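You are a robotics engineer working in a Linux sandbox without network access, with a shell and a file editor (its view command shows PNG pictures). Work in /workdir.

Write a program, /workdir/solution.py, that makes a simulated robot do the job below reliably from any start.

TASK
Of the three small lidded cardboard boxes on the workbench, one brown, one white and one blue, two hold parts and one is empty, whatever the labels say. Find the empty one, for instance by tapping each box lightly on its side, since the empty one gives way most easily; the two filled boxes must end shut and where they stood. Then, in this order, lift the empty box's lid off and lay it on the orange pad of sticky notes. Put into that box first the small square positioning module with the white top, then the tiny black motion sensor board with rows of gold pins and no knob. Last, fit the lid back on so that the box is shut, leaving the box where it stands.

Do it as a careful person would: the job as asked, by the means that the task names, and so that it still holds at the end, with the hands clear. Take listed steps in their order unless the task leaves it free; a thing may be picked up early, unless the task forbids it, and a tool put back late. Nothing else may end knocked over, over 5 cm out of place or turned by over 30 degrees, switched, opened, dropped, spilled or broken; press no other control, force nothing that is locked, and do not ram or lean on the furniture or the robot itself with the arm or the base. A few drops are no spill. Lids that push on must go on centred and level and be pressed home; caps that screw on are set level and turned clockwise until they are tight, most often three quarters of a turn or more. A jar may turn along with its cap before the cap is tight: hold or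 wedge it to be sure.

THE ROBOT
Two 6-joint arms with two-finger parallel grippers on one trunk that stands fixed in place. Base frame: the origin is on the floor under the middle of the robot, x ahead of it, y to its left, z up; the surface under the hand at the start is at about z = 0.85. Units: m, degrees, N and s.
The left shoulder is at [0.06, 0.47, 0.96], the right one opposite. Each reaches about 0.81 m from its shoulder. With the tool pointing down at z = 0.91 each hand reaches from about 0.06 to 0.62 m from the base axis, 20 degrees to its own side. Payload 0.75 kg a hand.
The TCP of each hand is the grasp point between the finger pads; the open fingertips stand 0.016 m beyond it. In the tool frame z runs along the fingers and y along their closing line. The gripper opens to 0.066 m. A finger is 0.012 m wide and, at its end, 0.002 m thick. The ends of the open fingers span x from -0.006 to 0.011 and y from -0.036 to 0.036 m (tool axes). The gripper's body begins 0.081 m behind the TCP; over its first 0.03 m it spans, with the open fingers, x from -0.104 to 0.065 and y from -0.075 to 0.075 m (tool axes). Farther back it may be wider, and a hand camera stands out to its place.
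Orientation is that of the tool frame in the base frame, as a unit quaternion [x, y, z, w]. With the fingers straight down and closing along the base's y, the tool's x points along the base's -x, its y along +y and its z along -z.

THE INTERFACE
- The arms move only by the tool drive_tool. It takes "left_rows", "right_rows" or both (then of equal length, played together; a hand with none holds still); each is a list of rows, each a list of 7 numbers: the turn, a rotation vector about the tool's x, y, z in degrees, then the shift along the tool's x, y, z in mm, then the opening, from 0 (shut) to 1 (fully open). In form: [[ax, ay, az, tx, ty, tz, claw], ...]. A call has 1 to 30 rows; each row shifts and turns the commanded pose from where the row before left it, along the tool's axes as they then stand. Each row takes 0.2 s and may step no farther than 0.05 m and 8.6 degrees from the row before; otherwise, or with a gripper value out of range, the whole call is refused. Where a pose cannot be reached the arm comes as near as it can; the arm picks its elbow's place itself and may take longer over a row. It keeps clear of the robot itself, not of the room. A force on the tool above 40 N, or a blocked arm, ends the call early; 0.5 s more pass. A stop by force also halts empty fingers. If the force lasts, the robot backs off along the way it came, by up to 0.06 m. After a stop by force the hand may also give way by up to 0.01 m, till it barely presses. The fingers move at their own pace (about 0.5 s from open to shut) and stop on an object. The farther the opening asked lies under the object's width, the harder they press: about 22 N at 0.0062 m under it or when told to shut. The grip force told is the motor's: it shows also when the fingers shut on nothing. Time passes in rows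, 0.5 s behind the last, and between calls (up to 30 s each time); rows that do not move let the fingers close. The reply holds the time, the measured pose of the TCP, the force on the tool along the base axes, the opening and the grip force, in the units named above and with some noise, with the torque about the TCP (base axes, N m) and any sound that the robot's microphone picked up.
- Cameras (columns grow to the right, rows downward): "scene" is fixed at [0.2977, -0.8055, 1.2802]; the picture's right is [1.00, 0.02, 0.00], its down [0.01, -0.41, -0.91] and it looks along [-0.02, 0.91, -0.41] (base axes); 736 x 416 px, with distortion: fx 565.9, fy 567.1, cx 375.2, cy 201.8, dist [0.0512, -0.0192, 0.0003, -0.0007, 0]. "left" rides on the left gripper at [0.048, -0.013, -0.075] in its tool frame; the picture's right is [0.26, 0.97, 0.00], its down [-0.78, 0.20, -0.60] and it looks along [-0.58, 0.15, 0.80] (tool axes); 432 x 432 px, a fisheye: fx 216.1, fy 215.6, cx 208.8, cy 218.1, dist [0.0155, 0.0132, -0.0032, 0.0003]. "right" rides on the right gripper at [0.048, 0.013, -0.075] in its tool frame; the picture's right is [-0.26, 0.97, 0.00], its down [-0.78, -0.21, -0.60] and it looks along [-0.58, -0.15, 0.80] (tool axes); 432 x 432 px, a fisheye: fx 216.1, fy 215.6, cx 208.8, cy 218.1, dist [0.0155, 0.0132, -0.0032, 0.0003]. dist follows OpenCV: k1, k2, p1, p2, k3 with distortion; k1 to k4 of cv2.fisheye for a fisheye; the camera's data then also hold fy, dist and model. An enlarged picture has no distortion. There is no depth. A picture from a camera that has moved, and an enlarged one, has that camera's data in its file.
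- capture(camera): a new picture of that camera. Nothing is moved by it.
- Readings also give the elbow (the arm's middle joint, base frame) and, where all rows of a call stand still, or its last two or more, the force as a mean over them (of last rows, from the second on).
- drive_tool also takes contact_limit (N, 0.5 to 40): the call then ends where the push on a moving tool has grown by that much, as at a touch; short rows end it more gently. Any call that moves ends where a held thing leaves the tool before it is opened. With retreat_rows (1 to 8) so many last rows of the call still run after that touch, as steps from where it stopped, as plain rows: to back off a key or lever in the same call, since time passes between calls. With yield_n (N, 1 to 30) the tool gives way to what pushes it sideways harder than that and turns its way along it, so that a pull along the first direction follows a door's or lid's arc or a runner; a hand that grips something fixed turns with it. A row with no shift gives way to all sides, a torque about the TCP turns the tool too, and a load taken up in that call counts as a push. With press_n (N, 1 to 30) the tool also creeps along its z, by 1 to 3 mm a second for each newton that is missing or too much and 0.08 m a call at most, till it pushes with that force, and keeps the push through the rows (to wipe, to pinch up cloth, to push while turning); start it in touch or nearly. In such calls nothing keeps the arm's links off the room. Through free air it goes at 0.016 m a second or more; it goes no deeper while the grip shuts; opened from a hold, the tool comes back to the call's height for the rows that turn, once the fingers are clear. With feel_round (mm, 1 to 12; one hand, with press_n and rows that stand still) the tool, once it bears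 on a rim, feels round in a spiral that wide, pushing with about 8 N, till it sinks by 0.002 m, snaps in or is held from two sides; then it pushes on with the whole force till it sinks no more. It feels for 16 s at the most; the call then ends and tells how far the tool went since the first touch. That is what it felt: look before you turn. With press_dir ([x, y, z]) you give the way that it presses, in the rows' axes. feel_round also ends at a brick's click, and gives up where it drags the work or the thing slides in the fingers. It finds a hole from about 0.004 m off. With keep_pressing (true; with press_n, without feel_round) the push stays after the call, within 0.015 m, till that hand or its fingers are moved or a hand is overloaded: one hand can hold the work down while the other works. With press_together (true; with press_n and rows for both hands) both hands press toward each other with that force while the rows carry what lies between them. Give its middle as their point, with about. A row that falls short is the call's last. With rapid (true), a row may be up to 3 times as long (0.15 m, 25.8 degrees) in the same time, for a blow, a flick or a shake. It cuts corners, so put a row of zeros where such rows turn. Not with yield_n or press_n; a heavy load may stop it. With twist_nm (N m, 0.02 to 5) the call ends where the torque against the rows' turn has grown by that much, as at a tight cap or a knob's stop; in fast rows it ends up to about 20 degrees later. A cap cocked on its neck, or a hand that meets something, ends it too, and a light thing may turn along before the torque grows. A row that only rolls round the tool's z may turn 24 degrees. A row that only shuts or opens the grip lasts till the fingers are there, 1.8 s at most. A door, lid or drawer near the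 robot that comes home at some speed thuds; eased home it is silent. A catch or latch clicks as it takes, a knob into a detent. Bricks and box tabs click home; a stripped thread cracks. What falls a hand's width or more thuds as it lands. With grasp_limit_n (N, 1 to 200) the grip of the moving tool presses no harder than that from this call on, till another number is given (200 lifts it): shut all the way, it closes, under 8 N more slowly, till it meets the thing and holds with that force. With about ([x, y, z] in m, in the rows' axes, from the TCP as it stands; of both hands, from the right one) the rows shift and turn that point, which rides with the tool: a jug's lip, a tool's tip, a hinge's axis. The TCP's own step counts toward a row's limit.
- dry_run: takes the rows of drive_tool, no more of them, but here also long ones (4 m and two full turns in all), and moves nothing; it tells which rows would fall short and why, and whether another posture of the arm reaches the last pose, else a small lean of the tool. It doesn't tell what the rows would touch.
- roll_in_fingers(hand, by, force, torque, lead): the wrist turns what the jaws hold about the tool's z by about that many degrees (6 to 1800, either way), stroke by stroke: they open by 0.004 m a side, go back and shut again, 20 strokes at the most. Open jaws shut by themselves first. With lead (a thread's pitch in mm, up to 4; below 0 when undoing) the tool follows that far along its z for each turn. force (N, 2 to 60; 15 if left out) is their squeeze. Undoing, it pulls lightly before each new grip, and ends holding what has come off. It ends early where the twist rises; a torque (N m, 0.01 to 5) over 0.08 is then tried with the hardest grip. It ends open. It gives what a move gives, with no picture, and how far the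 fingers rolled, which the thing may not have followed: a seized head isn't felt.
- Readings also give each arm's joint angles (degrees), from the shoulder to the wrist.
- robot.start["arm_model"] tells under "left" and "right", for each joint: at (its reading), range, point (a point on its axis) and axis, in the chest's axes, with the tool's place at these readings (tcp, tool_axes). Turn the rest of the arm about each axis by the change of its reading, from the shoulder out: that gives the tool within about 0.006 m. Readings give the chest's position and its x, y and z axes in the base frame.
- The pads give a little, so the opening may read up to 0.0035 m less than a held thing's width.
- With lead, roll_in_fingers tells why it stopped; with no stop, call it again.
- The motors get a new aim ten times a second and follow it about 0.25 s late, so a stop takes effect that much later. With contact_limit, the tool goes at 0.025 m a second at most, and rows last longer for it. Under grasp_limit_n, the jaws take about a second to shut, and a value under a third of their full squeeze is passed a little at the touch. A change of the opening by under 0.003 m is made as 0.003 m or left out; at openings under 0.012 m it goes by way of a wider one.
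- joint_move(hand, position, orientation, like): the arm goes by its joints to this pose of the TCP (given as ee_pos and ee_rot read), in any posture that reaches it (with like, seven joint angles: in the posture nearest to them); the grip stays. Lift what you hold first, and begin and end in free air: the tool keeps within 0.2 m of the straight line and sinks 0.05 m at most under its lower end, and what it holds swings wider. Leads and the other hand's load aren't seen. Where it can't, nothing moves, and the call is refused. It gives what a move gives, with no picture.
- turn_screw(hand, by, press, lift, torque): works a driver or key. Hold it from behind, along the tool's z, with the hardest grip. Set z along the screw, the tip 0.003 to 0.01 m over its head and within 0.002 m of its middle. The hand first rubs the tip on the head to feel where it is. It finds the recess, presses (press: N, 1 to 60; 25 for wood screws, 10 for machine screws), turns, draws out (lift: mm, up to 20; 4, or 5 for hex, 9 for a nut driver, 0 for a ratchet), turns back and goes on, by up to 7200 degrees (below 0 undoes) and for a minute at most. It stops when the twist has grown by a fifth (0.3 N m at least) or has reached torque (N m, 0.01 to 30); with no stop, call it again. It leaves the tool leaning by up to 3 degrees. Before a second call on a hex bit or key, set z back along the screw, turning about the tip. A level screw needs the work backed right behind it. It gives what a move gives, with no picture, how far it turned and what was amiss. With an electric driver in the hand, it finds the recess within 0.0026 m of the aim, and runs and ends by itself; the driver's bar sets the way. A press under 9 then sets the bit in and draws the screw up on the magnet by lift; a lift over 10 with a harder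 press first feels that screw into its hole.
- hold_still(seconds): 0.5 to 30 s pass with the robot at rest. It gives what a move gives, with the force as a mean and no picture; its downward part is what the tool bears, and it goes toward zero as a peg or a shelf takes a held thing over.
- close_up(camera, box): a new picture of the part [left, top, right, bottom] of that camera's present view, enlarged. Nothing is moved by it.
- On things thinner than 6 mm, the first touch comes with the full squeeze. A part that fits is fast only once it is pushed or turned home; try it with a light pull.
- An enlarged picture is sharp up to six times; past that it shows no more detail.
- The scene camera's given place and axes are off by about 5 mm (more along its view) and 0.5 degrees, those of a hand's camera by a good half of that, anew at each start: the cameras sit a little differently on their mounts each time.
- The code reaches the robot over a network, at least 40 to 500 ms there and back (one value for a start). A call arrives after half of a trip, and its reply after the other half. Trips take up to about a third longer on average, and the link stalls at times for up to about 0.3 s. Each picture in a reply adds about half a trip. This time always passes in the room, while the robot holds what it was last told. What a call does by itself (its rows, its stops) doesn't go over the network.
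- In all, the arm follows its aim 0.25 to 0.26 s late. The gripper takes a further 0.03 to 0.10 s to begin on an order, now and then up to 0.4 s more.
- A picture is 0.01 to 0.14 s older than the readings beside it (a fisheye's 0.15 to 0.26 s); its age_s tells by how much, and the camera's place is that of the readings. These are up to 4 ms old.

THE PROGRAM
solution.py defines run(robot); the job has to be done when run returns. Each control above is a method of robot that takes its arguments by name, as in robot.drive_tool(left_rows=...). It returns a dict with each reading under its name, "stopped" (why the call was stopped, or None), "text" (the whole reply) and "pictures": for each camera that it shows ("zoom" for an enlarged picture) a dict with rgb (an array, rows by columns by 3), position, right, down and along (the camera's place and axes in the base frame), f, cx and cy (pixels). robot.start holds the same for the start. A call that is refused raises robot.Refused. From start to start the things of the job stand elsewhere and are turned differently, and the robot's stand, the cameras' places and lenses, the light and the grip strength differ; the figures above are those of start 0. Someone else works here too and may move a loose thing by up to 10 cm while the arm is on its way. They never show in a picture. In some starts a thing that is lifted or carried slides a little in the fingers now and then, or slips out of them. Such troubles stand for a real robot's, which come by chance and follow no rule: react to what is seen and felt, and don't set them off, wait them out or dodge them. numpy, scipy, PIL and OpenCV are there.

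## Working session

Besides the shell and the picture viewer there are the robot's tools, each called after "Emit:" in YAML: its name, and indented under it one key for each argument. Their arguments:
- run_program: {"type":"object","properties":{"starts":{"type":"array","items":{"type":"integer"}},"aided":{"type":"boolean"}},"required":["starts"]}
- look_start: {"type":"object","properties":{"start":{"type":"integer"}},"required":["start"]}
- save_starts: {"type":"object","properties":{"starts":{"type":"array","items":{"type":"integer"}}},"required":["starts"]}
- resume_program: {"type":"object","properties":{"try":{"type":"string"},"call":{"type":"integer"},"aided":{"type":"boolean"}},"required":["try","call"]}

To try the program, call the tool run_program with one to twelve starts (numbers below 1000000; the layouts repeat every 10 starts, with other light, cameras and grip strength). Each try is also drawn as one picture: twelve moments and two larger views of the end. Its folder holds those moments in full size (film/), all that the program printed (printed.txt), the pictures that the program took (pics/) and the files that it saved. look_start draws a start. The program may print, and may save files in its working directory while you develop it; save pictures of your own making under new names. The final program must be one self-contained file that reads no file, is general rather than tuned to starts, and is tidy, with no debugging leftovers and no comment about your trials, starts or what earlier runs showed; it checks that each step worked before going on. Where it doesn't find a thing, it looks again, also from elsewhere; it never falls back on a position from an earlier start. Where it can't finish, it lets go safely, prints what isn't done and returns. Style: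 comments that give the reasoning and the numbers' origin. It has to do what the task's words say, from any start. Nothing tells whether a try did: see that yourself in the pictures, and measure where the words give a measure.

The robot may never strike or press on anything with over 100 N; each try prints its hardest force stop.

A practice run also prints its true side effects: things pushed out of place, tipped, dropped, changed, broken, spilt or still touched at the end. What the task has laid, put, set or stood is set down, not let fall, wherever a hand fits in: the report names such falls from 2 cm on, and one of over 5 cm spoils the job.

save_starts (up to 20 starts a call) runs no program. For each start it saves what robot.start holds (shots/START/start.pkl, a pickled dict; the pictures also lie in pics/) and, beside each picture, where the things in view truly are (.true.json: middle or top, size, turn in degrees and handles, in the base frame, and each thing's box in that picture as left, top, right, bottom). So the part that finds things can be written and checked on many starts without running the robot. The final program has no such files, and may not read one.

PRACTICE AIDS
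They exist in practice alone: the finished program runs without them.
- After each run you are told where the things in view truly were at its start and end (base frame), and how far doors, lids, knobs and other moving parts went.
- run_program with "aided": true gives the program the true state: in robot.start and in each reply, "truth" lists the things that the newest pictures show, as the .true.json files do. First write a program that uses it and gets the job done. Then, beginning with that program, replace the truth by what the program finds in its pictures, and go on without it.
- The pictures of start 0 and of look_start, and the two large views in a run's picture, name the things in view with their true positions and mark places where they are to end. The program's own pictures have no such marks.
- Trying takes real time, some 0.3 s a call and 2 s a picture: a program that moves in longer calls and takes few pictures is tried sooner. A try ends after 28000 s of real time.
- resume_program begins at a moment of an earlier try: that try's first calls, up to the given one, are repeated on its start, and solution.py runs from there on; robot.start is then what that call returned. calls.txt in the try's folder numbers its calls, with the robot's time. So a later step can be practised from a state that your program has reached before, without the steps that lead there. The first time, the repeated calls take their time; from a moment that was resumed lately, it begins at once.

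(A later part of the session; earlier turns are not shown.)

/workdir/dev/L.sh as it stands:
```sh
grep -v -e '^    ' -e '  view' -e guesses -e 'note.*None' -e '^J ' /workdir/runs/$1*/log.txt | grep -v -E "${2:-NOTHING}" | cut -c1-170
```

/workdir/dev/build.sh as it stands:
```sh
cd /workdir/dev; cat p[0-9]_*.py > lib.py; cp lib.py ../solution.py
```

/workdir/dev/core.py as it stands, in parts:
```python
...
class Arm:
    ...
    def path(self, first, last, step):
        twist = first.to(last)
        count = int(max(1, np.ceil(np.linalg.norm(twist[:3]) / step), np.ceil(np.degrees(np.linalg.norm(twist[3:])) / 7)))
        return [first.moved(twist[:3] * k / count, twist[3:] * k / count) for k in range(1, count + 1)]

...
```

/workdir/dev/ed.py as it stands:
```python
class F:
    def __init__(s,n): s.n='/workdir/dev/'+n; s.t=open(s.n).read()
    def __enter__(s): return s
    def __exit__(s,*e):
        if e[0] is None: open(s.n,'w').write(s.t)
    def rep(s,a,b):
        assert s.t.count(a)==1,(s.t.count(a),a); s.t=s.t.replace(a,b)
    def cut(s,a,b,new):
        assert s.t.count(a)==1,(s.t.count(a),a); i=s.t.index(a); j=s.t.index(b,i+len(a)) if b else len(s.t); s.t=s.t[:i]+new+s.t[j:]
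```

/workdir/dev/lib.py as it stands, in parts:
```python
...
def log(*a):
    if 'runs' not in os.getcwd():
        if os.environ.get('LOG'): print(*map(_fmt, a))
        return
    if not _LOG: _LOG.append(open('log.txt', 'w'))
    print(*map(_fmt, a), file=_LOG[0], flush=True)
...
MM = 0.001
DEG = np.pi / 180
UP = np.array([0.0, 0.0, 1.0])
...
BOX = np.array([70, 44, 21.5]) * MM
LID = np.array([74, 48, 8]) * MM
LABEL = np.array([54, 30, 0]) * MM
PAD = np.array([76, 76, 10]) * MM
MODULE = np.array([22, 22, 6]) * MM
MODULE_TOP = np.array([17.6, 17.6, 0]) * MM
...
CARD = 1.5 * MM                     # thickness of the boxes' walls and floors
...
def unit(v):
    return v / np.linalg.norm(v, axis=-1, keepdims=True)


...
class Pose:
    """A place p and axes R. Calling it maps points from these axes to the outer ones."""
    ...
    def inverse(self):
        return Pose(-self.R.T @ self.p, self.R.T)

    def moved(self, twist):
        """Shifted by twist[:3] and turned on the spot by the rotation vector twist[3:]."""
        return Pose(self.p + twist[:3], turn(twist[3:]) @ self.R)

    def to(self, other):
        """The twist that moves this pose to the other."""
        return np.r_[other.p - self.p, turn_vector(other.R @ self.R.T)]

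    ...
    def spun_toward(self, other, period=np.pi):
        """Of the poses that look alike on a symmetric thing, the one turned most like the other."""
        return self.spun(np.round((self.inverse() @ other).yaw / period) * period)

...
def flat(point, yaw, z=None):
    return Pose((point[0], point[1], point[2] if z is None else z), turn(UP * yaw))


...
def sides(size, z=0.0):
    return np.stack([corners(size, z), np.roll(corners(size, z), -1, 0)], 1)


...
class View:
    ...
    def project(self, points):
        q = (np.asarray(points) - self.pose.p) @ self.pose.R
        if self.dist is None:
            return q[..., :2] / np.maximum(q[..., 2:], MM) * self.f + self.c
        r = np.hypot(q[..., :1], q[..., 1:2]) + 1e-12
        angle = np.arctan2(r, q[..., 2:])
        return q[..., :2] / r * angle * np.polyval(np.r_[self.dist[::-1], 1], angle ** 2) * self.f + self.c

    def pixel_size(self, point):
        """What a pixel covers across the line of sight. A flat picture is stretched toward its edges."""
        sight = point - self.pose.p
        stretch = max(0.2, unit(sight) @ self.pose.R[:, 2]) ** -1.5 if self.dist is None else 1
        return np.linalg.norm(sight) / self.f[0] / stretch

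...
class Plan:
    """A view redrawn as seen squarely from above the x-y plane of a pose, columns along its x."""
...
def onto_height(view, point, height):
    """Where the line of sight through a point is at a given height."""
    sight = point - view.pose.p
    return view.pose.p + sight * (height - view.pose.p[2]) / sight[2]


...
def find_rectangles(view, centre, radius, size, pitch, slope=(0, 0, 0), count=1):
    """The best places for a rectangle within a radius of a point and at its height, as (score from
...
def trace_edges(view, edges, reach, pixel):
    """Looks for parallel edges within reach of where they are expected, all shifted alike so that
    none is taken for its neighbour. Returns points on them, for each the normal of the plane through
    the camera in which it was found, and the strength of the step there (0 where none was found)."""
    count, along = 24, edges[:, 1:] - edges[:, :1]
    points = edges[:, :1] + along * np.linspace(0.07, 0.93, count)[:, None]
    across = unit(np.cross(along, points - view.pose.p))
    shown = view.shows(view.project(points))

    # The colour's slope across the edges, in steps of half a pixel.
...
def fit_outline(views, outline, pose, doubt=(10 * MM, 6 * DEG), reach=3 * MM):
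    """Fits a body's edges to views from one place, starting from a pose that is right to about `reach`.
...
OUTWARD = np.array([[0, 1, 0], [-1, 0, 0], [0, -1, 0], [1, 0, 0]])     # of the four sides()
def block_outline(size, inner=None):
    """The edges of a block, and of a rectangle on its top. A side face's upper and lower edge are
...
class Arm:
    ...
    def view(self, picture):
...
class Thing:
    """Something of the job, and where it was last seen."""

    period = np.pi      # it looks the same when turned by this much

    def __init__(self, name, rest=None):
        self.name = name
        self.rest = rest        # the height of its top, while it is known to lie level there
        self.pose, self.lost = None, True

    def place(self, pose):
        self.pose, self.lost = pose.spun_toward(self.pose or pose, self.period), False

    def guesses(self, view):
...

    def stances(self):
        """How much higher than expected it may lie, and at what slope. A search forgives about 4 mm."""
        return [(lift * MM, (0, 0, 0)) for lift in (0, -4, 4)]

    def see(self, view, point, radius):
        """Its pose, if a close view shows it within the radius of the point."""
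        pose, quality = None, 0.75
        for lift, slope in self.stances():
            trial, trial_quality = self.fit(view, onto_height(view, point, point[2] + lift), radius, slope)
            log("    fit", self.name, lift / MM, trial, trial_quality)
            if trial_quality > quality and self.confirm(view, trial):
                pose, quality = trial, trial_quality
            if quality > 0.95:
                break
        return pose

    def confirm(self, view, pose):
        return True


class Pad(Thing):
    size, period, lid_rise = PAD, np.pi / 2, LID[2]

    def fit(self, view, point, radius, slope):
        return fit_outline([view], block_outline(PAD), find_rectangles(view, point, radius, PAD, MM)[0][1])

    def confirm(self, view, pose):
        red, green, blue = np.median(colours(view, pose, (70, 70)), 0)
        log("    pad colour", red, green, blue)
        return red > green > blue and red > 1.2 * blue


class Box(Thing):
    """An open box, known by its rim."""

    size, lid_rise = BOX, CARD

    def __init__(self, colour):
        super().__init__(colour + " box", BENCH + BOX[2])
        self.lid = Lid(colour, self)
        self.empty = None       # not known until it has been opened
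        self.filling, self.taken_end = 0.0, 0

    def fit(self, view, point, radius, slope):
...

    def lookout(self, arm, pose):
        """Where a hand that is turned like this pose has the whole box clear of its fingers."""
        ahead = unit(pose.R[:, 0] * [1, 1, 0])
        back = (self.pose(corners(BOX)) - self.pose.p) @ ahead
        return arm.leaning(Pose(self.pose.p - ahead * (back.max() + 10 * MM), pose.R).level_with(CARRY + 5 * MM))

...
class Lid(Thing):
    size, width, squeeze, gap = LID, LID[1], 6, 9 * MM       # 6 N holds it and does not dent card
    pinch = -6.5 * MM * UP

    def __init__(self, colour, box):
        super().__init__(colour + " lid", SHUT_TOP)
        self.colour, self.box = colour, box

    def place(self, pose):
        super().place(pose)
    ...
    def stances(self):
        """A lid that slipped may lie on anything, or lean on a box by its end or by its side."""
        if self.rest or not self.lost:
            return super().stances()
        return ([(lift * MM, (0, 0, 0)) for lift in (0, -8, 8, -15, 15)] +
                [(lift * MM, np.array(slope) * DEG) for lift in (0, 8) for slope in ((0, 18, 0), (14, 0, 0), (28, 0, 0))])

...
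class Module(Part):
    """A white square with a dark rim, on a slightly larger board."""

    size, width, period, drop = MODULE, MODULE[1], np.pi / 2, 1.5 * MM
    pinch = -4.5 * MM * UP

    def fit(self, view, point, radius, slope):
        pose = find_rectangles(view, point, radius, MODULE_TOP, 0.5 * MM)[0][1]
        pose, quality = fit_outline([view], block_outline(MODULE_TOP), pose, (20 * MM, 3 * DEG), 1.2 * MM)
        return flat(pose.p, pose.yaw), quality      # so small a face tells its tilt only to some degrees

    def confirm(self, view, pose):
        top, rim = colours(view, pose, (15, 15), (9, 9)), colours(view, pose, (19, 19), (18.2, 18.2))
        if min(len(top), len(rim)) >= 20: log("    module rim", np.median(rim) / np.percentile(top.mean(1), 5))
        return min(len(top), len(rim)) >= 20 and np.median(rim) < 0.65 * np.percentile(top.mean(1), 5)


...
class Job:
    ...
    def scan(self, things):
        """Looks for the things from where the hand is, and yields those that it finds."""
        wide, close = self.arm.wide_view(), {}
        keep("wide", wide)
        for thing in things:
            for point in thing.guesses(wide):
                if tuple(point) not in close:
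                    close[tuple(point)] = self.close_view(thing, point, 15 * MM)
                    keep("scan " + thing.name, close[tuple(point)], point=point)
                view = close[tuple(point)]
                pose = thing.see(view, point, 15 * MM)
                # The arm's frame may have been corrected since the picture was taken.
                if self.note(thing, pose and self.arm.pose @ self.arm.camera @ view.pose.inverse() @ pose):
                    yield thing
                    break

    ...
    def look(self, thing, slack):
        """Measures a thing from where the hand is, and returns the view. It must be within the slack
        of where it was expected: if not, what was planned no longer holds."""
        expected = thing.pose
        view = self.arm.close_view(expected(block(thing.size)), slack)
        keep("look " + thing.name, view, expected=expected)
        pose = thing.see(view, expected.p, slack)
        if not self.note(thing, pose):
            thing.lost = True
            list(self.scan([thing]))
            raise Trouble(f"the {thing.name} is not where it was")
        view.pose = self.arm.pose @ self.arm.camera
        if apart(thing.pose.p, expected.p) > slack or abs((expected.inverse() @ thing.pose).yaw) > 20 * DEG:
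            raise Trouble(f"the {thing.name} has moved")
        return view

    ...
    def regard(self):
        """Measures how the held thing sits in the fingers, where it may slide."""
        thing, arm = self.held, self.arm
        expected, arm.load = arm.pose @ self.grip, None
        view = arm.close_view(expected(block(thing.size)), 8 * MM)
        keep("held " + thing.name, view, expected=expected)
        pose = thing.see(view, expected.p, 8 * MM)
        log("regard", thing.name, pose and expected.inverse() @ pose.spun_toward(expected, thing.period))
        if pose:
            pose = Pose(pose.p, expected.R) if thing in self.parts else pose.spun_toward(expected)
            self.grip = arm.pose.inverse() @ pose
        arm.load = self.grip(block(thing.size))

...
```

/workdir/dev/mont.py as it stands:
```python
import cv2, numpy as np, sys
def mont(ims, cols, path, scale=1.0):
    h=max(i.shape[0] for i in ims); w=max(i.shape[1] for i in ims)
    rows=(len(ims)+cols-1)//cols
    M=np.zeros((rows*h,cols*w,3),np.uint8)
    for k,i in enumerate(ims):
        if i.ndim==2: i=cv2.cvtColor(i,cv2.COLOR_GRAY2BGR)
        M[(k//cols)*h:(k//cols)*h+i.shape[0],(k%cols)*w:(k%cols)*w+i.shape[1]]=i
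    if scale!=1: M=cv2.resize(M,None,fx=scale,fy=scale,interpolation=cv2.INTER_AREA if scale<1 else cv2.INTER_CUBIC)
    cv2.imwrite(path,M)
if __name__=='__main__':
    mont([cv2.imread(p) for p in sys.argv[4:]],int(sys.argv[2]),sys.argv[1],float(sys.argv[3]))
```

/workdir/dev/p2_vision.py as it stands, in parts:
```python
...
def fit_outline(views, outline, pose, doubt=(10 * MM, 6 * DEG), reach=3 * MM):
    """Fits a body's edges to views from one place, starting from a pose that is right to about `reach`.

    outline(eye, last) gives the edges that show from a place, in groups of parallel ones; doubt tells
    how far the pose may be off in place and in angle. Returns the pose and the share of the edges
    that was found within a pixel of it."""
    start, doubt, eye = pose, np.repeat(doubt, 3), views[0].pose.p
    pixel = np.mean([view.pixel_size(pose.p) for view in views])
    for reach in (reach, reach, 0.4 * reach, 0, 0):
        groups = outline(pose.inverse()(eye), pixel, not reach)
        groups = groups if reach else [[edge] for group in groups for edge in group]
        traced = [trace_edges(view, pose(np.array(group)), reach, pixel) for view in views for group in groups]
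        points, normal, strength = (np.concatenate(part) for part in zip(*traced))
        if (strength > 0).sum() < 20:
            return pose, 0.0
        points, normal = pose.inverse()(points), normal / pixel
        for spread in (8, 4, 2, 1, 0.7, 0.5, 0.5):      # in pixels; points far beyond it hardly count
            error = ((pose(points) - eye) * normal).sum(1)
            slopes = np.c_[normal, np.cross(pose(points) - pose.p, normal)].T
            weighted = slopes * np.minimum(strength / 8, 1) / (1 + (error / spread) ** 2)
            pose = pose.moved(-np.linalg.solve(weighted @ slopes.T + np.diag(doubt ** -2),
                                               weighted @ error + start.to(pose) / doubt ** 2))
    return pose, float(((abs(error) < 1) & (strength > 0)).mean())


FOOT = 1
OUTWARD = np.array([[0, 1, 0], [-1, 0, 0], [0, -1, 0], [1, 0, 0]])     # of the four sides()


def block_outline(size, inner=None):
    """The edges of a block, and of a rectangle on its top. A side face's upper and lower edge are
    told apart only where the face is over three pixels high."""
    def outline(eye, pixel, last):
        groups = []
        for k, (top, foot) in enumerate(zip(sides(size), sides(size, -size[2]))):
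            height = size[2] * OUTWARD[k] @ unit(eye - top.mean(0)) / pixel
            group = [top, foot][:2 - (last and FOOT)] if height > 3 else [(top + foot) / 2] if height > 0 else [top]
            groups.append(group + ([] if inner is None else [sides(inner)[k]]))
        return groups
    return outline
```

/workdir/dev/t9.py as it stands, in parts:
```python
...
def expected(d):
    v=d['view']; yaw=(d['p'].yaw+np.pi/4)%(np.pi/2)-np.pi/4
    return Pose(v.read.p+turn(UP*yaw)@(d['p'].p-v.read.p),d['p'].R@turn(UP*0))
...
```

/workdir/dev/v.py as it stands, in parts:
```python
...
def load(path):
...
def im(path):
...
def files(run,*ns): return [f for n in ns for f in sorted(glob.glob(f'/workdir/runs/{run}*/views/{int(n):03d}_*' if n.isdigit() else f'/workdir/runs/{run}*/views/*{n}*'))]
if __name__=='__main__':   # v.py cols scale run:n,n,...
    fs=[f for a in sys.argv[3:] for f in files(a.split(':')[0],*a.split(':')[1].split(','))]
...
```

View /workdir/dev/m1.png

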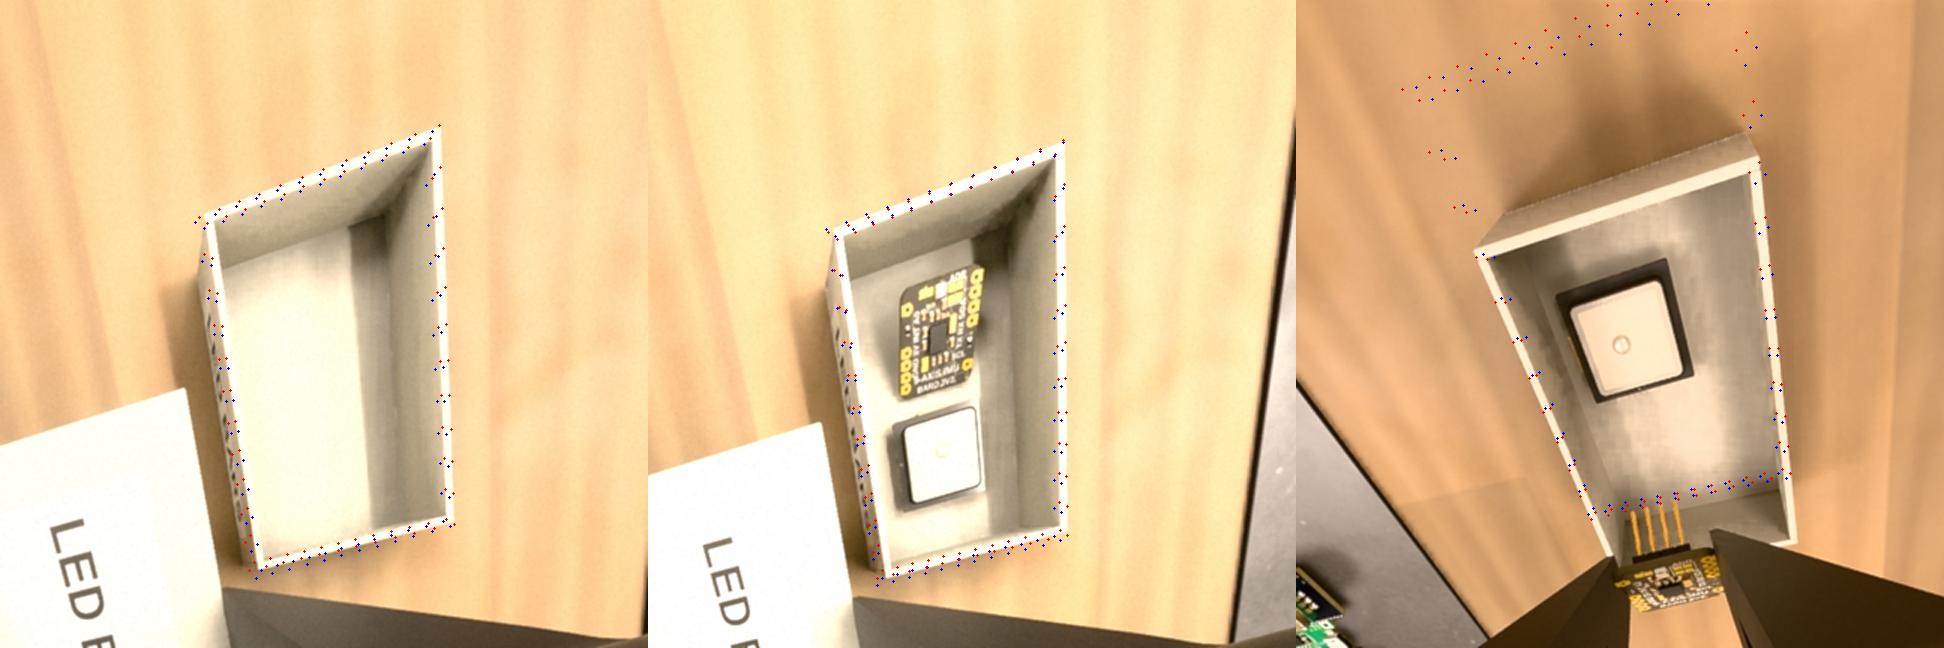

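```bash
cd /workdir/dev; cat > /tmp/e1.py <<'EOF'
import sys; sys.path.insert(0,'/workdir/dev')
from ed import F
with F('p4_find.py') as f:
    f.cut('    def see(self, view, point, radius):','    def confirm(self, view, pose):\n        return True','''    def starts(self, view, expected, radius):
        """Poses to fit from. Edges lie as little as a card's thickness apart and may be taken for
        each other, so what the search finds is also tried that far to each side."""
        yield expected
        for lift, slope in self.stances():
            point = onto_height(view, expected.p, expected.p[2] + lift)
            found = find_rectangles(view, point, radius, self.face, self.face[1] / 50, slope)[0][1]
            yield from (found @ Pose(CARD * way) for way in np.r_[[0 * UP], OUTWARD])

    def see(self, view, expected, radius):
        """Its pose, if a close view shows it within the radius of where it is expected."""
        pose, quality = None, self.enough
        for start in self.starts(view, expected, radius):
            trial, trial_quality = self.fit(view, start)
            log("    fit", self.name, trial, trial_quality)
            if trial_quality > quality and self.confirm(view, trial):
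                pose, quality = trial, trial_quality
            if quality > 0.96:
                break
        self.quality = quality  #dev
        return pose

''')
    f.rep('''    period = np.pi      # it looks the same when turned by this much
''','''    period = np.pi      # it looks the same when turned by this much
    enough = 0.8        # of its edges have to be found
''')
    f.cut('    size, period, lid_rise = PAD','    def confirm','''    size, face, period, lid_rise = PAD, PAD, np.pi / 2, LID[2]

    def fit(self, view, start):
        return fit_outline([view], block_outline(PAD), start)

''')
    f.rep('size, lid_rise = BOX, CARD','size, face, lid_rise = BOX, BOX - 2 * CARD, CARD')
    f.cut('''    def fit(self, view, point, radius, slope):
        rim =''','    def lookout','''    def fit(self, view, start):
        return fit_outline([view], block_outline(BOX, self.face), start, reach=2 * MM)

''')
    f.rep('size, width, squeeze, gap = LID, LID[1], 6,','size, face, width, squeeze, gap = LID, LID, LID[1], 6,')
    f.cut('''    def fit(self, view, point, radius, slope):
        pose = find_rectangles(view, point, radius, LID''','    def confirm','''    def fit(self, view, start):
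        return fit_outline([view], block_outline(LID, None if self.colour == "white" else LABEL), start)

''')
    f.rep('size, width, period, drop = MODULE, MODULE[1],','size, face, width, period, drop = MODULE, MODULE_TOP, MODULE[1],')
    f.rep('''    def fit(self, view, point, radius, slope):
        pose = find_rectangles(view, point, radius, MODULE_TOP, 0.5 * MM)[0][1]
        pose, quality = fit_outline([view], block_outline(MODULE_TOP), pose,''','''    def fit(self, view, start):
        pose, quality = fit_outline([view], block_outline(MODULE_TOP), start,''')
    f.cut('''    def stances(self):
        return super().stances()[:1]''',None,'''    enough = 0.75

    def __init__(self, name):
        super().__init__(name)
        x, y = np.meshgrid(np.arange(-100, 101) / 10, np.arange(-80, 81) / 10)
        pads = sum((abs(x - a) < length / 2) & (abs(y - b) < width / 2) for a, b, length, width in self.PADS)
        self.pattern = cv2.GaussianBlur(pads.astype(np.float32), (0, 0), 5)[::5, ::5]
        self.points = np.dstack([x, y, 0 * x])[::5, ::5].reshape(-1, 3) * MM

    def starts(self, view, expected, radius):
        """Correlates the pattern with the picture's green less blue, which only gold has much of."""
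        found, point = [], expected.p + UP * self.BOARD.p[2]
        for yaw in np.arange(0, 360, 8) * DEG:
            plane = flat(point, yaw) @ Pose(R=self.BOARD.R)
            plan = Plan(view, plane, radius + np.array([13, 11]) * MM, 0.5 * MM)
            gold = cv2.GaussianBlur(plan.rgb[..., 1] - plan.rgb[..., 2], (0, 0), 1)
            _, score, _, (column, row) = cv2.minMaxLoc(cv2.matchTemplate(gold, self.pattern, cv2.TM_CCOEFF_NORMED))
            middle = plan.points[row + len(self.pattern) // 2, column + len(self.pattern.T) // 2]
            found.append((score, Pose(onto_height(view, middle, point[2]), plane.R)))
        return [pose for _, pose in sorted(found, key=lambda entry: -entry[0])[:3]]

    def fit(self, view, start):
        gold = cv2.GaussianBlur(view.rgb[..., 1] - view.rgb[..., 2], (0, 0), 0.4 * MM / view.pixel_size(start.p))
        wanted = unit(self.pattern.ravel() - self.pattern.mean())

        def misfit(twist):
            u, v = view.project(start.moved(twist)(self.points)).T
            seen = map_coordinates(gold, [v, u], output=float, order=1, mode="nearest")
            return np.r_[unit(seen - seen.mean() + 1e-6) - wanted, 0.3 * twist[3:5]]

        result = least_squares(misfit, np.zeros(6), x_scale=np.repeat([MM, 3 * DEG], 3), max_nfev=30)
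        board = start.moved(result.x)
        return flat(board.p, board.yaw) @ Pose(-self.BOARD.p), 1 - result.cost      # the correlation, as both are unit vectors
''')
with F('p5_job.py') as f:
    f.rep('thing.see(view, point, 15 * MM)','thing.see(view, Pose(point), 15 * MM)')
    f.rep('thing.see(view, expected.p, slack)','thing.see(view, expected, slack)')
    f.rep('thing.see(view, expected.p, 8 * MM)','thing.see(view, expected, 8 * MM)')
EOF
python3 /tmp/e1.py; sh build.sh
cat > t11.py <<'EOF'
# refit all stored looks; print quality and deviation from expected
from v import *
import lib,time
def thing(f):
    n=f.split('/')[-1][4:-3].split('_',1)[1]
    if n.endswith('box'): return Box(n.split('_')[0])
    if n.endswith('lid'): return Box(n.split('_')[0]).lid
    if n.startswith('pad'): return Pad('pad',.86)
    return (Module if n.startswith('pos') else Sensor)(n)
if __name__=='__main__':
  for r in sys.argv[2:]:
    for f in sorted(glob.glob(f'/workdir/runs/{r}*/views/*_{sys.argv[1]}*')):
        v,k=load(f); t=thing(f); e=k['expected']; out=''
        for foot in (1,0):
            lib.FOOT=foot; t0=time.time()
            p=t.see(v,e,.02)
            if p: p=p.spun_toward(e,t.period); d=e.to(p); out+=f' | q{t.quality:.2f} {d[:3]/MM} {d[3:]/DEG}'
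            else: out+=' | None'
            if isinstance(t,(Part)): break
        print(f.split('start')[1].replace('/views','')[:16],e.inverse()(v.pose.p).round(3)*1000,out,f'{time.time()-t0:.1f}s')
EOF
python3 t11.py 'look*box' 016 018
```

```text
0/047_look_white [  3.  47. 122.]  | q1.00 [ 0.3  1.9 -1.3] [-0.7 -0.3 -0.5] | q1.00 [ 0.2  1.8 -1.2] [-0.6 -0.1 -0.5] 0.0s
0/063_look_white [ 16. -14. 121.]  | q1.00 [ 0.9 -0.5 -1.6] [-0.9  0.4 -1.6] | q1.00 [ 0.9 -0.5 -1.6] [-0.9  0.4 -1.6] 0.0s
0/065_look_white [-37.  25. 110.]  | q0.94 [ 0.2 -1.2 -0.4] [-0.   0.1  2.5] | q0.94 [ 0.2 -1.2 -0.4] [-0.   0.1  2.5] 0.9s
0/069_look_white [-51.  15. 102.]  | q0.99 [-0.3  0.9  1.9] [ 0.5 -0.3  0.1] | q0.99 [-0.3  0.9  1.9] [ 0.4 -0.4  0.1] 0.0s
0/105_look_white [-34.  30.  87.]  | q1.00 [ 1.6 -1.4  1. ] [ 0.   0.2 -0.7] | q1.00 [ 1.6 -1.4  1.1] [-0.1  0.4 -0.7] 0.0s
0/190_look_white [-36.  27.  99.]  | q1.00 [ 0.9 -0.1  1.1] [-0.1 -0.2  0.1] | q0.96 [ 0.8 -0.1  1.1] [-0.1 -0.2  0.1] 0.0s
0/275_look_white [-36.  26. 102.]  | q0.97 [ 0.3 -0.1 -1.5] [ 0.2 -0.4  0.1] | q0.97 [ 0.3 -0.1 -1.5] [ 0.2 -0.4  0.1] 0.0s
0/360_look_white [-37.  27. 101.]  | q0.96 [ 0.   0.1 -0.6] [ 0.4 -0.5 -0.2] | q0.96 [ 0.   0.1 -0.6] [ 0.4 -0.5 -0.2] 0.2s
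1/049_look_white [-26.  45. 123.]  | q0.96 [ 0.3 -1.1 -1.1] [-1.  -0.6 -0.6] | q0.97 [ 0.3 -1.1 -1. ] [-1.1 -0.4 -0.6] 0.0s
1/057_look_white [ 18. -14. 118.]  | q1.00 [ 2.2  3.5 -1.1] [0.2 0.3 2. ] | q1.00 [ 2.2  3.5 -1.1] [0.2 0.3 2. ] 0.0s
1/059_look_white [ 10.  19. 111.]  | q1.00 [ 0.6 -0.9 -0.2] [-0.1 -0.4 -0.1] | q1.00 [ 0.6 -0.9 -0.2] [-0.1 -0.4 -0.1] 0.0s
1/063_look_white [-36. -13. 122.]  | q0.99 [ 1.  -3.  -1.5] [-0.5  0.  -1.2] | q0.99 [ 1.  -3.  -1.5] [-0.5  0.  -1.2] 0.0s
1/065_look_white [  8.  21. 113.]  | q1.00 [-1.   2.9 -0. ] [-0.1  0.   1.2] | q1.00 [-1.   2.9 -0. ] [-0.1  0.   1.2] 0.0s
1/069_look_white [-20.  46. 119.]  | q0.85 [-2.5 -1.9 -2.7] [-0.5  0.6  0.4] | q0.87 [-2.5 -1.9 -2.7] [-0.5  0.7  0.4] 0.9s
1/076_look_white [-22.  45. 119.]  | q0.96 [-1.3  0.4 -0.4] [-0.   0.2  0.1] | q0.93 [-1.4  0.4 -0.2] [-0.1  0.5  0.1] 0.9s
1/082_look_white [  3.  42. 118.]  | q0.97 [ 3.8  5.6 -0.4] [ 0.6 -0.1 -1.1] | q0.97 [ 3.7  5.6 -0.2] [ 0.4  0.3 -1.1] 0.2s
1/088_look_white [-16.  43. 109.]  | q1.00 [12.9 -8.8  2.3] [-1.1  3.1  0.3] | q1.00 [12.9 -8.8  2.3] [-1.1  3.1  0.3] 0.2s
3/047_look_white [-24.  49. 122.]  | None | None 0.9s
4/019_look_white [ -4.  44. 125.]  | q1.00 [ 0.9  0.6 -1.3] [ 0.4 -0.4  0.2] | q1.00 [ 0.8  0.6 -1.2] [ 0.3 -0.1  0.2] 0.0s
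4/027_look_white [-16.  16. 125.]  | q1.00 [ 0.4 -0.4 -1.9] [ 0.4 -0.6 -0.3] | q1.00 [ 0.4 -0.4 -1.9] [ 0.4 -0.6 -0.3] 0.0s
4/029_look_white [  2.  17. 123.]  | q1.00 [-0.6 -0.1  0.5] [ 0.3 -0.4 -0.1] | q1.00 [-0.6 -0.1  0.5] [ 0.3 -0.4 -0.1] 0.0s
4/033_look_white [-16.  41. 106.]  | q1.00 [ 0.5  1.3 -1.4] [-0.1  0.5  0.5] | q1.00 [ 0.5  1.3 -1.4] [-0.1  0.5  0.5] 0.0s
4/035_look_white [  3.  15. 125.]  | q1.00 [-0.6 -1.   1.5] [ 0.  -0.4 -0.5] | q1.00 [-0.6 -1.   1.5] [ 0.  -0.4 -0.5] 0.0s
4/039_look_white [ -5.  43. 121.]  | q1.00 [ 1.6  0.9 -0.5] [ 0.2 -1.3  0.3] | q1.00 [ 1.5  0.9 -0.4] [ 0.1 -1.   0.3] 0.0s
5/054_look_white [ -0.  47. 115.]  | q1.00 [-0.4  0.3 -1.6] [-0.3 -0.3 -0.6] | q1.00 [-0.4  0.3 -1.6] [-0.3 -0.1 -0.6] 0.0s
5/066_look_white [ 14.  20. 114.]  | q1.00 [ 1.6 -2.2 -2. ] [-0.6 -0.3  0.6] | q1.00 [ 1.6 -2.2 -2. ] [-0.6 -0.3  0.6] 0.0s
5/068_look_white [ -2.  14. 123.]  | q1.00 [0.7 0.7 1.2] [ 0.3 -0.5  0.5] | q1.00 [0.7 0.7 1.2] [ 0.3 -0.5  0.5] 0.0s
5/072_look_white [ 12.  11. 118.]  | q1.00 [-0.9 -0.1 -0.4] [-0.   0.6 -0.3] | q1.00 [-0.9 -0.1 -0.4] [-0.   0.6 -0.3] 0.0s
5/074_look_white [ -1.  16. 121.]  | q1.00 [1.4 0.7 0.6] [-0.  -0.8  0.2] | q1.00 [1.4 0.7 0.6] [-0.  -0.8  0.2] 0.0s
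5/078_look_white [ -2.  46. 117.]  | q1.00 [-2.3  2.2  0.3] [ 0.5 -0.7  0. ] | q1.00 [-2.3  2.2  0.4] [ 0.4 -0.4 -0. ] 0.0s
```

```bash
cd /workdir/dev; python3 t11.py 'look*lid' 018_start1 018_start3 018_start5;  python3 t11.py 'look*pad' 016 017 018
```

```text
1/003_look_white [ 36.  59. 142.]  | q1.00 [-4.  -2.3  1.3] [ 0.8 -1.9  0.5] | q0.98 [-4.2 -2.3  1.7] [ 1.3 -1.7  0.6] 0.0s
1/004_look_white [ 41.  -8. 150.]  | q1.00 [ 0.7 -0.5 -0.3] [-0.2  0.  -0.2] | q1.00 [ 0.7 -0.5 -0.3] [-0.2  0.  -0.2] 0.0s
1/007_look_white [-49.   5. 134.]  | q1.00 [-8.1  3.2  5.4] [-0.5  1.1 -0.6] | q0.97 [-8.1  3.3  5.2] [-0.4  1.1 -0.6] 0.7s
1/008_look_white [-55.  53. 118.]  | q1.00 [-1.2 -4.5 -1.8] [ 0.8 -0.9 -0.8] | None 0.7s
1/046_look_white [-26.  50. 121.]  | q1.00 [-0.   0.   4.8] [ 0.3 -1.4 -0.1] | None 0.8s
1/047_look_white [ 19.  -9. 117.]  | q1.00 [ 0.9 -0.9 -0.1] [1.2 0.7 0.7] | q1.00 [ 0.9 -0.9 -0.1] [1.2 0.7 0.7] 0.0s
1/053_look_white [ 11. -13. 122.]  | q1.00 [-0.4  0.3  0.2] [-0.3 -0.3  0.2] | q1.00 [-0.4  0.3  0.2] [-0.3 -0.3  0.2] 0.0s
1/066_look_white [-21.  45. 123.]  | q1.00 [ 0.9 -0.4  0.7] [ 0.3 -0.4 -0.2] | q0.90 [ 0.9 -0.4  0.6] [ 0.4 -0.4 -0.2] 0.8s
1/067_look_white [ 20. -13. 118.]  | q1.00 [-2.   0.3  0.5] [-0.3 -0.1  0.3] | q1.00 [-2.   0.3  0.5] [-0.3 -0.1  0.3] 0.0s
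1/073_look_white [-18.  43. 124.]  | q1.00 [-1.8  0.5 -2.3] [-0.4 -0.4  0. ] | q0.91 [-1.7  0.5 -2.4] [-0.3 -0.4  0. ] 0.8s
1/074_look_white [ 22. -14. 114.]  | q1.00 [ 0.5 -0.4  1. ] [ 0.  -0.3  0.1] | q1.00 [ 0.5 -0.4  1. ] [ 0.  -0.3  0.1] 0.0s
1/078_look_white [ 21. -16. 116.]  | q1.00 [-1.4  0.5  0.6] [1.8 3.2 0.3] | q1.00 [-1.4  0.5  0.6] [1.8 3.2 0.3] 0.0s
1/079_look_white [  2.  46. 111.]  | q1.00 [ 3.1  3.5 -3.4] [-2.  -3.1 -1. ] | q0.98 [ 3.1  3.6 -3.4] [-2.  -3.1 -1. ] 0.0s
1/080_look_white [-42. -12. 115.]  | q1.00 [ 0.3 -0.2  0.9] [-0.4 -0.9  0. ] | q1.00 [ 0.3 -0.2  0.9] [-0.4 -0.9  0. ] 0.0s
1/084_look_white [-41. -15. 111.]  | q1.00 [2.1 1.4 6.8] [-7.8 -7.4 -0.8] | q0.98 [2.2 1.5 6.7] [-7.7 -7.3 -0.8] 0.0s
1/085_look_white [-19.  40. 112.]  | q1.00 [ 0.5  1.2 -3.1] [1.2 0.  0.4] | q1.00 [ 0.5  1.2 -3.1] [1.2 0.  0.4] 0.0s
1/086_look_white [-60. -17. 105.]  | q1.00 [-0.8 -1.2  2.7] [-1.  -0.3 -0.2] | q0.97 [-0.8 -1.2  2.7] [-1.  -0.2 -0.2] 0.0s
3/003_look_white [ 39.  54. 145.]  | q1.00 [ 6.2  5.2 -7.3] [-1.6  2.3  0.1] | q0.97 [ 6.2  5.2 -7.2] [-1.6  2.3  0.1] 0.2s
3/004_look_white [ 33.   4. 152.]  | q1.00 [-0.9 -1.4  0.6] [ 0.4  0.5 -0.3] | q1.00 [-0.9 -1.4  0.6] [ 0.4  0.5 -0.3] 0.0s
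3/007_look_white [-55.   4. 126.]  | q1.00 [ 4.6 -2.1 -4.4] [ 0.8  0.5 -1.1] | q1.00 [ 4.6 -2.1 -4.4] [ 0.8  0.5 -1.1] 0.2s
3/008_look_white [-49.  63. 115.]  | q1.00 [ 0.5 -1.8 -1.8] [-0.1 -0.5 -0.4] | q0.95 [ 0.5 -1.8 -1.9] [-0.1 -0.6 -0.5] 0.7s
3/044_look_white [-23.  55. 121.]  | q1.00 [-2.   8.3  4.8] [ 2.  -0.7  1.2] | q0.92 [-1.9  8.3  4.7] [ 2.2 -0.8  1.2] 0.8s
3/045_look_white [ 20.  -3. 119.]  | q1.00 [ 5.4 -3.8  0.9] [1.  0.4 0.8] | q1.00 [ 5.4 -3.8  0.9] [1.  0.4 0.8] 0.2s
3/059_look_white [ -1. -48. 123.]  | None | None 0.7s
5/004_look_white [ 57.  62. 117.]  | q0.98 [-6.8  1.8  4.9] [0.9 0.3 0.9] | q0.89 [-6.7  1.7  4.8] [0.8 0.2 0.9] 0.8s
5/005_look_white [ 56.   1. 134.]  | q0.99 [-0.8 -1.2  2.2] [ 0.1 -0.6 -0.1] | q0.99 [-0.8 -1.2  2.2] [ 0.1 -0.6 -0.1] 0.0s
5/008_look_white [-31.  -5. 155.]  | q1.00 [-7.2  5.7 -1. ] [-1.  -1.3 -0.4] | q1.00 [-7.2  5.7 -1. ] [-1.  -1.3 -0.4] 0.2s
5/009_look_white [-42.  42. 147.]  | q0.99 [-0.6 -5.2 -0.4] [ 1.3 -0.1 -0.3] | q0.99 [-0.6 -5.2 -0.4] [ 1.3 -0.1 -0.3] 0.0s
5/051_look_white [  1.  48. 115.]  | q1.00 [-2.5  0.5  0.7] [-1.7 -1.4 -0.6] | q0.99 [-2.6  0.5  0.8] [-1.7 -1.3 -0.7] 0.0s
5/052_look_white [ 44. -11. 117.]  | q1.00 [ 0.6 -1.2  0. ] [-0.2 -1.   0.3] | q1.00 [ 0.6 -1.2  0. ] [-0.2 -1.   0.3] 0.0s
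5/057_look_white [  2.  47. 127.]  | q1.00 [1.1 1.2 0.4] [ 0.9 -1.3  0.3] | None 0.7s
5/058_look_white [ 42. -13. 112.]  | q1.00 [-1.2 -1.2  0.5] [ 1.3 -0.1 -0.4] | q1.00 [-1.2 -1.2  0.5] [ 1.3 -0.1 -0.4] 0.0s
5/062_look_white [ 43. -14. 113.]  | q1.00 [-0.4  0.3  1. ] [0.5 0.7 0.1] | q1.00 [-0.4  0.3  1. ] [0.5 0.7 0.1] 0.0s
5/075_look_white [  3.  45. 118.]  | q1.00 [-0.8  0.9  0.1] [ 0.4  0.2 -0.1] | None 0.7s
5/076_look_white [ 44. -15. 113.]  | q1.00 [-0.6 -1.5 -0.6] [ 1.5 -0.2 -0.2] | q1.00 [-0.6 -1.5 -0.6] [ 1.5 -0.2 -0.2] 0.0s
5/080_look_white [ 40. -15. 111.]  | q1.00 [ 0.  -0.4  0.1] [-0.   0.6  0.1] | q1.00 [ 0.  -0.4  0.1] [-0.   0.6  0.1] 0.0s
0/054_look_pad_o [ 48. -15. 123.]  | q1.00 [-8.3 -0.  -2.5] [ 0.4  0.8 -1.5] | q1.00 [-8.3 -0.  -2.5] [ 0.4  0.8 -1.5] 0.1s
2/047_look_pad_o [-46.  23. 130.]  | q1.00 [-0.2  2.   0.2] [-0.5  0.5 -1.3] | q1.00 [-0.2  2.   0.2] [-0.5  0.5 -1.3] 0.0s
1/051_look_pad_o [-45. -26. 130.]  | q1.00 [ 0.8  7.2 -0.6] [ 2.   1.8 -3.9] | q1.00 [ 0.8  7.2 -0.6] [ 2.   1.8 -3.9] 0.1s
4/021_look_pad_o [ -4.  44. 131.]  | q1.00 [ 0.5 -2.3  0.4] [-0.2  0.4  2. ] | q1.00 [ 0.5 -2.3  0.4] [-0.2  0.4  2. ] 0.0s
5/056_look_pad_o [-46.   0. 126.]  | q1.00 [-6.3 19.  -1.3] [-0.1  0.2 -2.1] | q0.97 [-6.3 19.1 -1.4] [-0.1  0.2 -2. ] 0.4s
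5/060_look_pad_o [-45.   0. 126.]  | q1.00 [-0.8 -0.4  0.8] [ 1.  -0.8 -0.3] | q1.00 [-0.8 -0.4  0.8] [ 1.  -0.8 -0.3] 0.0s
```

```bash
cd /workdir/dev; cat > /tmp/e1.py <<'EOF'
import sys; sys.path.insert(0,'/workdir/dev')
from ed import F
with F('p2_vision.py') as f:
    f.rep('FOOT = 1\n','')
    f.cut('def block_outline',None,'''def block_outline(size, inner=None):
    """The edges of a block's top, and of a rectangle on it. The foot of a side face, blurred by its
    shadow, serves only to tell the top edge from it; under three pixels apart the two merge."""
    def outline(eye, pixel, last):
        groups = []
        for k, (top, foot) in enumerate(zip(sides(size), sides(size, -size[2]))):
            height = size[2] * OUTWARD[k] @ unit(eye - top.mean(0)) / pixel
            group = [(top + foot) / 2] if 0 < height < 3 else [top] if height <= 0 or last else [top, foot]
            groups.append(group + ([] if inner is None else [sides(inner)[k]]))
        return groups
    return outline


''')
    f.rep('''    outline(eye, last) gives the edges that show from a place, in groups of parallel ones; doubt tells
    how far the pose may be off in place and in angle. Returns the pose and the share of the edges
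    that was found within a pixel of it."""''','''    outline(eye, pixel size, last stage) gives the edges that show, in groups of parallel ones; doubt
    tells how far the pose may be off in place and in angle. Returns the pose and the share of the
    edges that was found within a pixel of it."""''')
EOF
python3 /tmp/e1.py; sh build.sh; sh L.sh 018_start3 | sed -n '17,60p'; cat ../runs/018_start3/calls.txt | sed -n '95,135p' | cut -c1-150; ls ../runs/018_start3/film; python3 v.py 3 1 018_start3:45,46,47 018_start1:69
```

```text
STEP open_if_empty white box 128.90
plan white lid 32.62 right <[378.1  38.9 867.7] yaw 93.5 tilt [-1.  17.2]>
  note white lid <[376.1  47.2 877.8] yaw 94.6 tilt [-0.7 -2.1]> right level [-1.3  1. ] rise -2.44
  note white lid <[381.   42.  873.9] yaw 95.5 tilt [ 0.4 -0.9]> right level [-2.1  1.6] rise -3.41
roll right -1.63
settle [ 4.3 -2.7  0.5] [ 0.5 -0.1 -0.6]
settle [ 2.1 -2.4 -2.4] [-0.3  0.2 -0.3]
settle [ 1.8 -0.8 -0.4] [ 0.1 -0.  -0.3]
settle [1.3 0.4 0.6] [ 0.1  0.  -0.2]
settle [-0.1 -1.5 -1.1] [-0.   0.2  0.1]
gripped white lid 45.20 <[-0.2  0.  -4.5] yaw -0.1 tilt [17.2  0.2]>
regard white lid None
TROUBLE the white box is not where it was
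STEP open_if_empty white box 173.10
settle [-0.4  1.2 -0.3] [ 0.1 -0.1  0.1]
  note white box <[ 345.  -186.8  863.2] yaw 92.6 tilt [-2.4  5.9]> right level [ 2.3 -2.3] rise 13.26
plan white lid 59.87 right <[ 349.8 -179.   852.6] yaw -90.1 tilt [-0.2  0.4]>
TROUBLE the white lid is not where it was
STEP open_if_empty white box 228.00
TROUBLE not found: white lid
STEP open_if_empty white box 577.20
TROUBLE not found: white lid
STEP park 848.70
95 179.2 s close_up
96 181.8 s drive_tool
97 183.5 s drive_tool
98 188.2 s drive_tool
99 190.0 s drive_tool
100 192.2 s drive_tool
101 193.9 s drive_tool
102 196.4 s drive_tool
103 198.1 s drive_tool
104 203.6 s drive_tool
105 207.4 s drive_tool
106 207.6 s capture
107 208.5 s close_up
108 209.6 s close_up
109 210.7 s close_up
110 215.4 s drive_tool
111 219.1 s drive_tool
112 219.4 s capture
113 220.2 s close_up
114 226.5 s drive_tool
115 228.0 s drive_tool
116 228.2 s close_up
117 229.2 s capture
118 231.4 s close_up
119 234.5 s close_up
120 237.5 s close_up
121 240.4 s close_up
122 243.3 s close_up
123 246.4 s close_up
124 254.2 s drive_tool
125 254.4 s capture
126 256.6 s close_up
127 259.8 s close_up
128 262.9 s close_up
129 268.4 s drive_tool
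130 268.6 s capture
131 270.8 s close_up
132 274.2 s close_up
133 277.6 s close_up
134 284.2 s drive_tool
135 284.4 s capture
00_0s.png
01_40s.png
02_66s.png
03_103s.png
04_147s.png
05_188s.png
06_268s.png
07_340s.png
08_478s.png
09_665s.png
10_739s.png
11_863s.png
```

View /workdir/dev/m1.png

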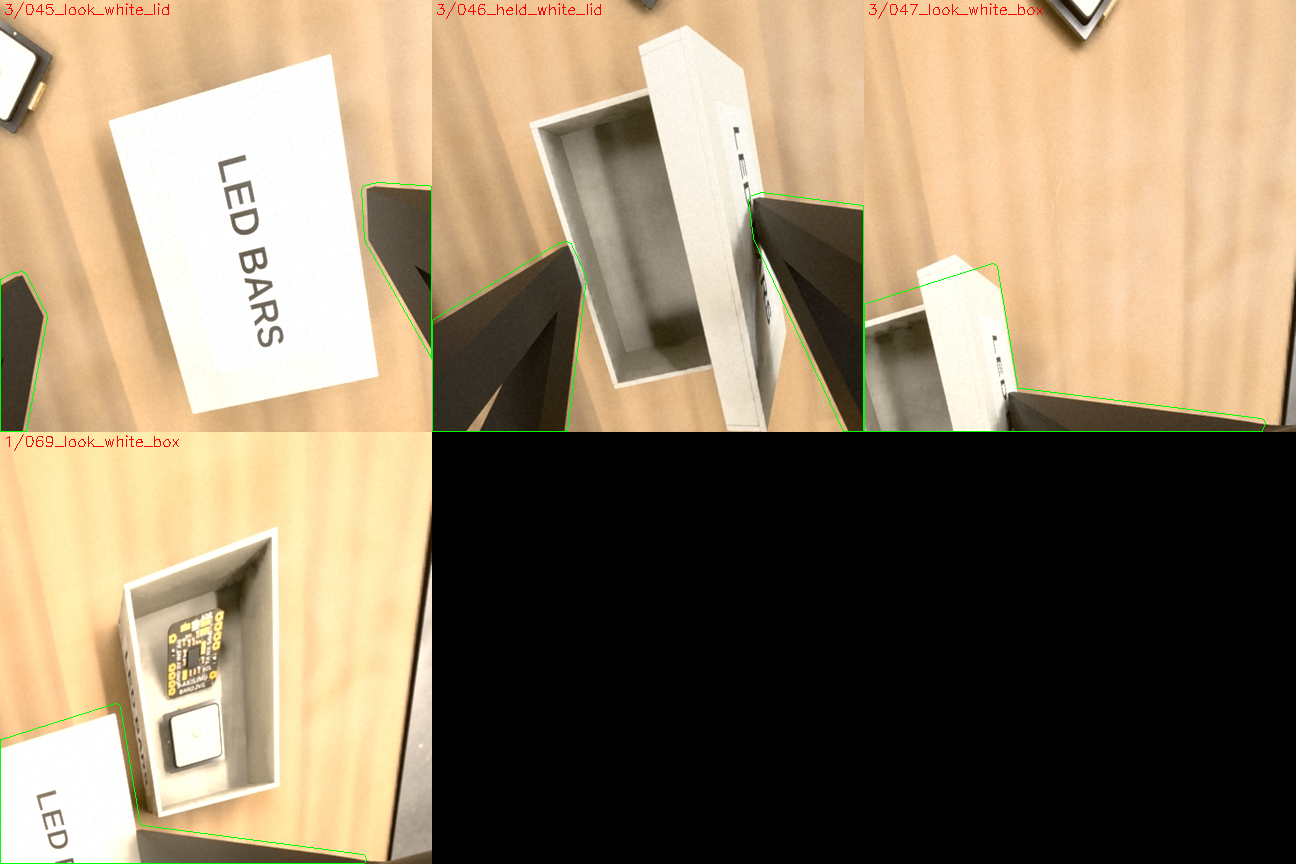

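```bash
cd /workdir; sed -n '70,95p' runs/018_start3/calls.txt | cut -c1-100; cat > solution.py <<'EOF'
import sys; sys.path.insert(0,'/workdir/dev')
import numpy as np
def run(robot):
    s=robot.start
    print({k:s[k] for k in s if k.startswith('right')})
    robot.close_up(camera='right',box=[100,60,340,300])
    robot.close_up(camera='scene',box=[380,170,520,260])
    r=robot.drive_tool(right_rows=[[0,0,0,0,0,0,0]]*4,grasp_limit_n=6)
    print(r['text'])
    robot.close_up(camera='right',box=[100,60,340,300])
    robot.close_up(camera='scene',box=[380,170,520,260])
EOF
```

```text
70 128.9 s drive_tool
71 129.1 s capture
72 130.0 s close_up
73 130.9 s close_up
74 138.3 s drive_tool
75 145.0 s drive_tool
76 146.6 s drive_tool
77 146.8 s close_up
78 149.8 s drive_tool
79 150.0 s close_up
80 152.6 s drive_tool
81 154.3 s drive_tool
82 156.0 s drive_tool
83 157.8 s drive_tool
84 159.5 s drive_tool
85 165.8 s drive_tool
86 168.0 s drive_tool
87 169.7 s drive_tool
88 169.9 s close_up
89 173.1 s drive_tool
90 173.3 s close_up
91 174.6 s capture
92 175.6 s close_up
93 176.8 s close_up
94 178.0 s close_up
95 179.2 s close_up
```

Emit:
resume_program:
  try: "018_start3"
  call: 84

```text
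start 3: the program ran to its end; ended at 167 s after 5 calls; force stops 0; side effects: parts box is still touched; parts box lid is still touched; picture: runs/019_start3/film.png
truly, at the start (base frame, m): box lid middle [0.38, 0.044, 0.869], turned -90.0 degrees; sticky notes middle [0.256, -0.132, 0.855], turned -22.0 degrees; positioning module middle [0.328, 0.102, 0.853], turned 42.0 degrees; parts box middle [0.38, 0.044, 0.861], turned -90.0 degrees; motion sensor board middle [0.392, -0.116, 0.856], turned -65.0 degrees; box lid middle [0.25, 0.044, 0.869], turned -90.0 degrees; parts box middle [0.25, 0.044, 0.861], turned -90.0 degrees; box lid middle [0.28, 0.204, 0.869], turned -90.0 degrees; parts box middle [0.28, 0.204, 0.861], turned -90.0 degrees; black lead middle [0.499, -0.083, 0.864]; red lead middle [0.503, 0.095, 0.865]; encoder knob middle [0.509, -0.031, 0.875], turned to 0.0 degrees (shut 0.0, open 360.0); rotary encoder middle [0.513, -0.031, 0.859], turned -87.0 degrees; display module middle [0.513, 0.016, 0.854], turned -88.0 degrees; protective film middle [0.513, 0.012, 0.86], turned -88.0 degrees; charger board middle [0.516, -0.01, 0.854], turned -89.0 degrees
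truly, at the end (base frame, m): 
truly, parts that move: encoder knob turns from 0 (shut) to 360 (open) degrees: 0 at the start, 0 to 0 on the way, 0 at the end; servo tester switch turns from -12 (shut) to 12 (open) degrees: -12 at the start, -12 to -12 on the way, -12 at the end; servo tester dial turns from -90 (shut) to 90 (open) degrees: 0 at the start, 0 to 0 on the way, 0 at the end
{'right_ee_pos': [0.3812, 0.0344, 0.8864], 'right_ee_rot': [0.708, 0.685, 0.107, -0.138], 'right_ft_force': [12.8, 17.1, 2.4], 'right_torque': [-0.31, 0.12, 0.1], 'right_grip_width': 0.0659, 'right_grip_force': 0.0, 'right_joint angles': [52.9, 44.3, 0.0, 57.1, 15.3, 64.5, 139.9], 'right_elbow': [0.2119, -0.2688, 1.133], "right joints allow a turn about the tool's z of": [30.0, -310.0]}
clock: 166.5
left_ee_pos: [0.2837, 0.4515, 1.0649]
left_ee_rot: [-0.017, 1.0, 0.006, -0.021]
left_ft_force: [-0.6, -0.1, -0.3]
left_mean force: [-0.27, 0.02, -0.04]
left_torque: [0.0, -0.02, 0.0]
left_grip_width: 0.0659
left_grip_force: 0.1
left_joint angles: [5.1, -23.8, 0.0, 112.7, -0.4, 93.7, 6.9]
left_elbow: [-0.0062, 0.476, 1.259]
right_ee_pos: [0.3817, 0.0344, 0.8896]
right_ee_rot: [0.706, 0.686, 0.109, -0.14]
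right_ft_force: [1.3, 2.7, -0.1]
right_mean force: [2.68, 4.05, -0.54]
right_torque: [-0.02, -0.12, -0.01]
right_grip_width: 0.0452
right_grip_force: 4.9
right_joint angles: [52.9, 44.0, 0.0, 57.1, 15.3, 64.5, 139.6]
right_elbow: [0.212, -0.2701, 1.1338]
right joints allow a turn about the tool's z of: [30.0, -310.0]
chest position: [0.0001, -0.0001, 0.96]
chest axes: [[1.0, 0.0, 0.0], [0.0, 1.0, 0.0], [0.0, 0.0, 1.0]]
```

```bash
cd /workdir; ls runs/019_start3/pics | tail; python3 - <<'EOF'
import sys,glob,cv2; sys.path.insert(0,'dev')
from mont import mont
fs=sorted(glob.glob('runs/019_start3/pics/*zoom*.png'))[-4:]
mont([cv2.resize(cv2.imread(f),(432,432)) for f in fs],4,'dev/m1.png')
EOF
```

```text
109_zoom.json
109_zoom.png
110_zoom.json
110_zoom.png
113_zoom.json
113_zoom.png
114_zoom.json
114_zoom.png
```

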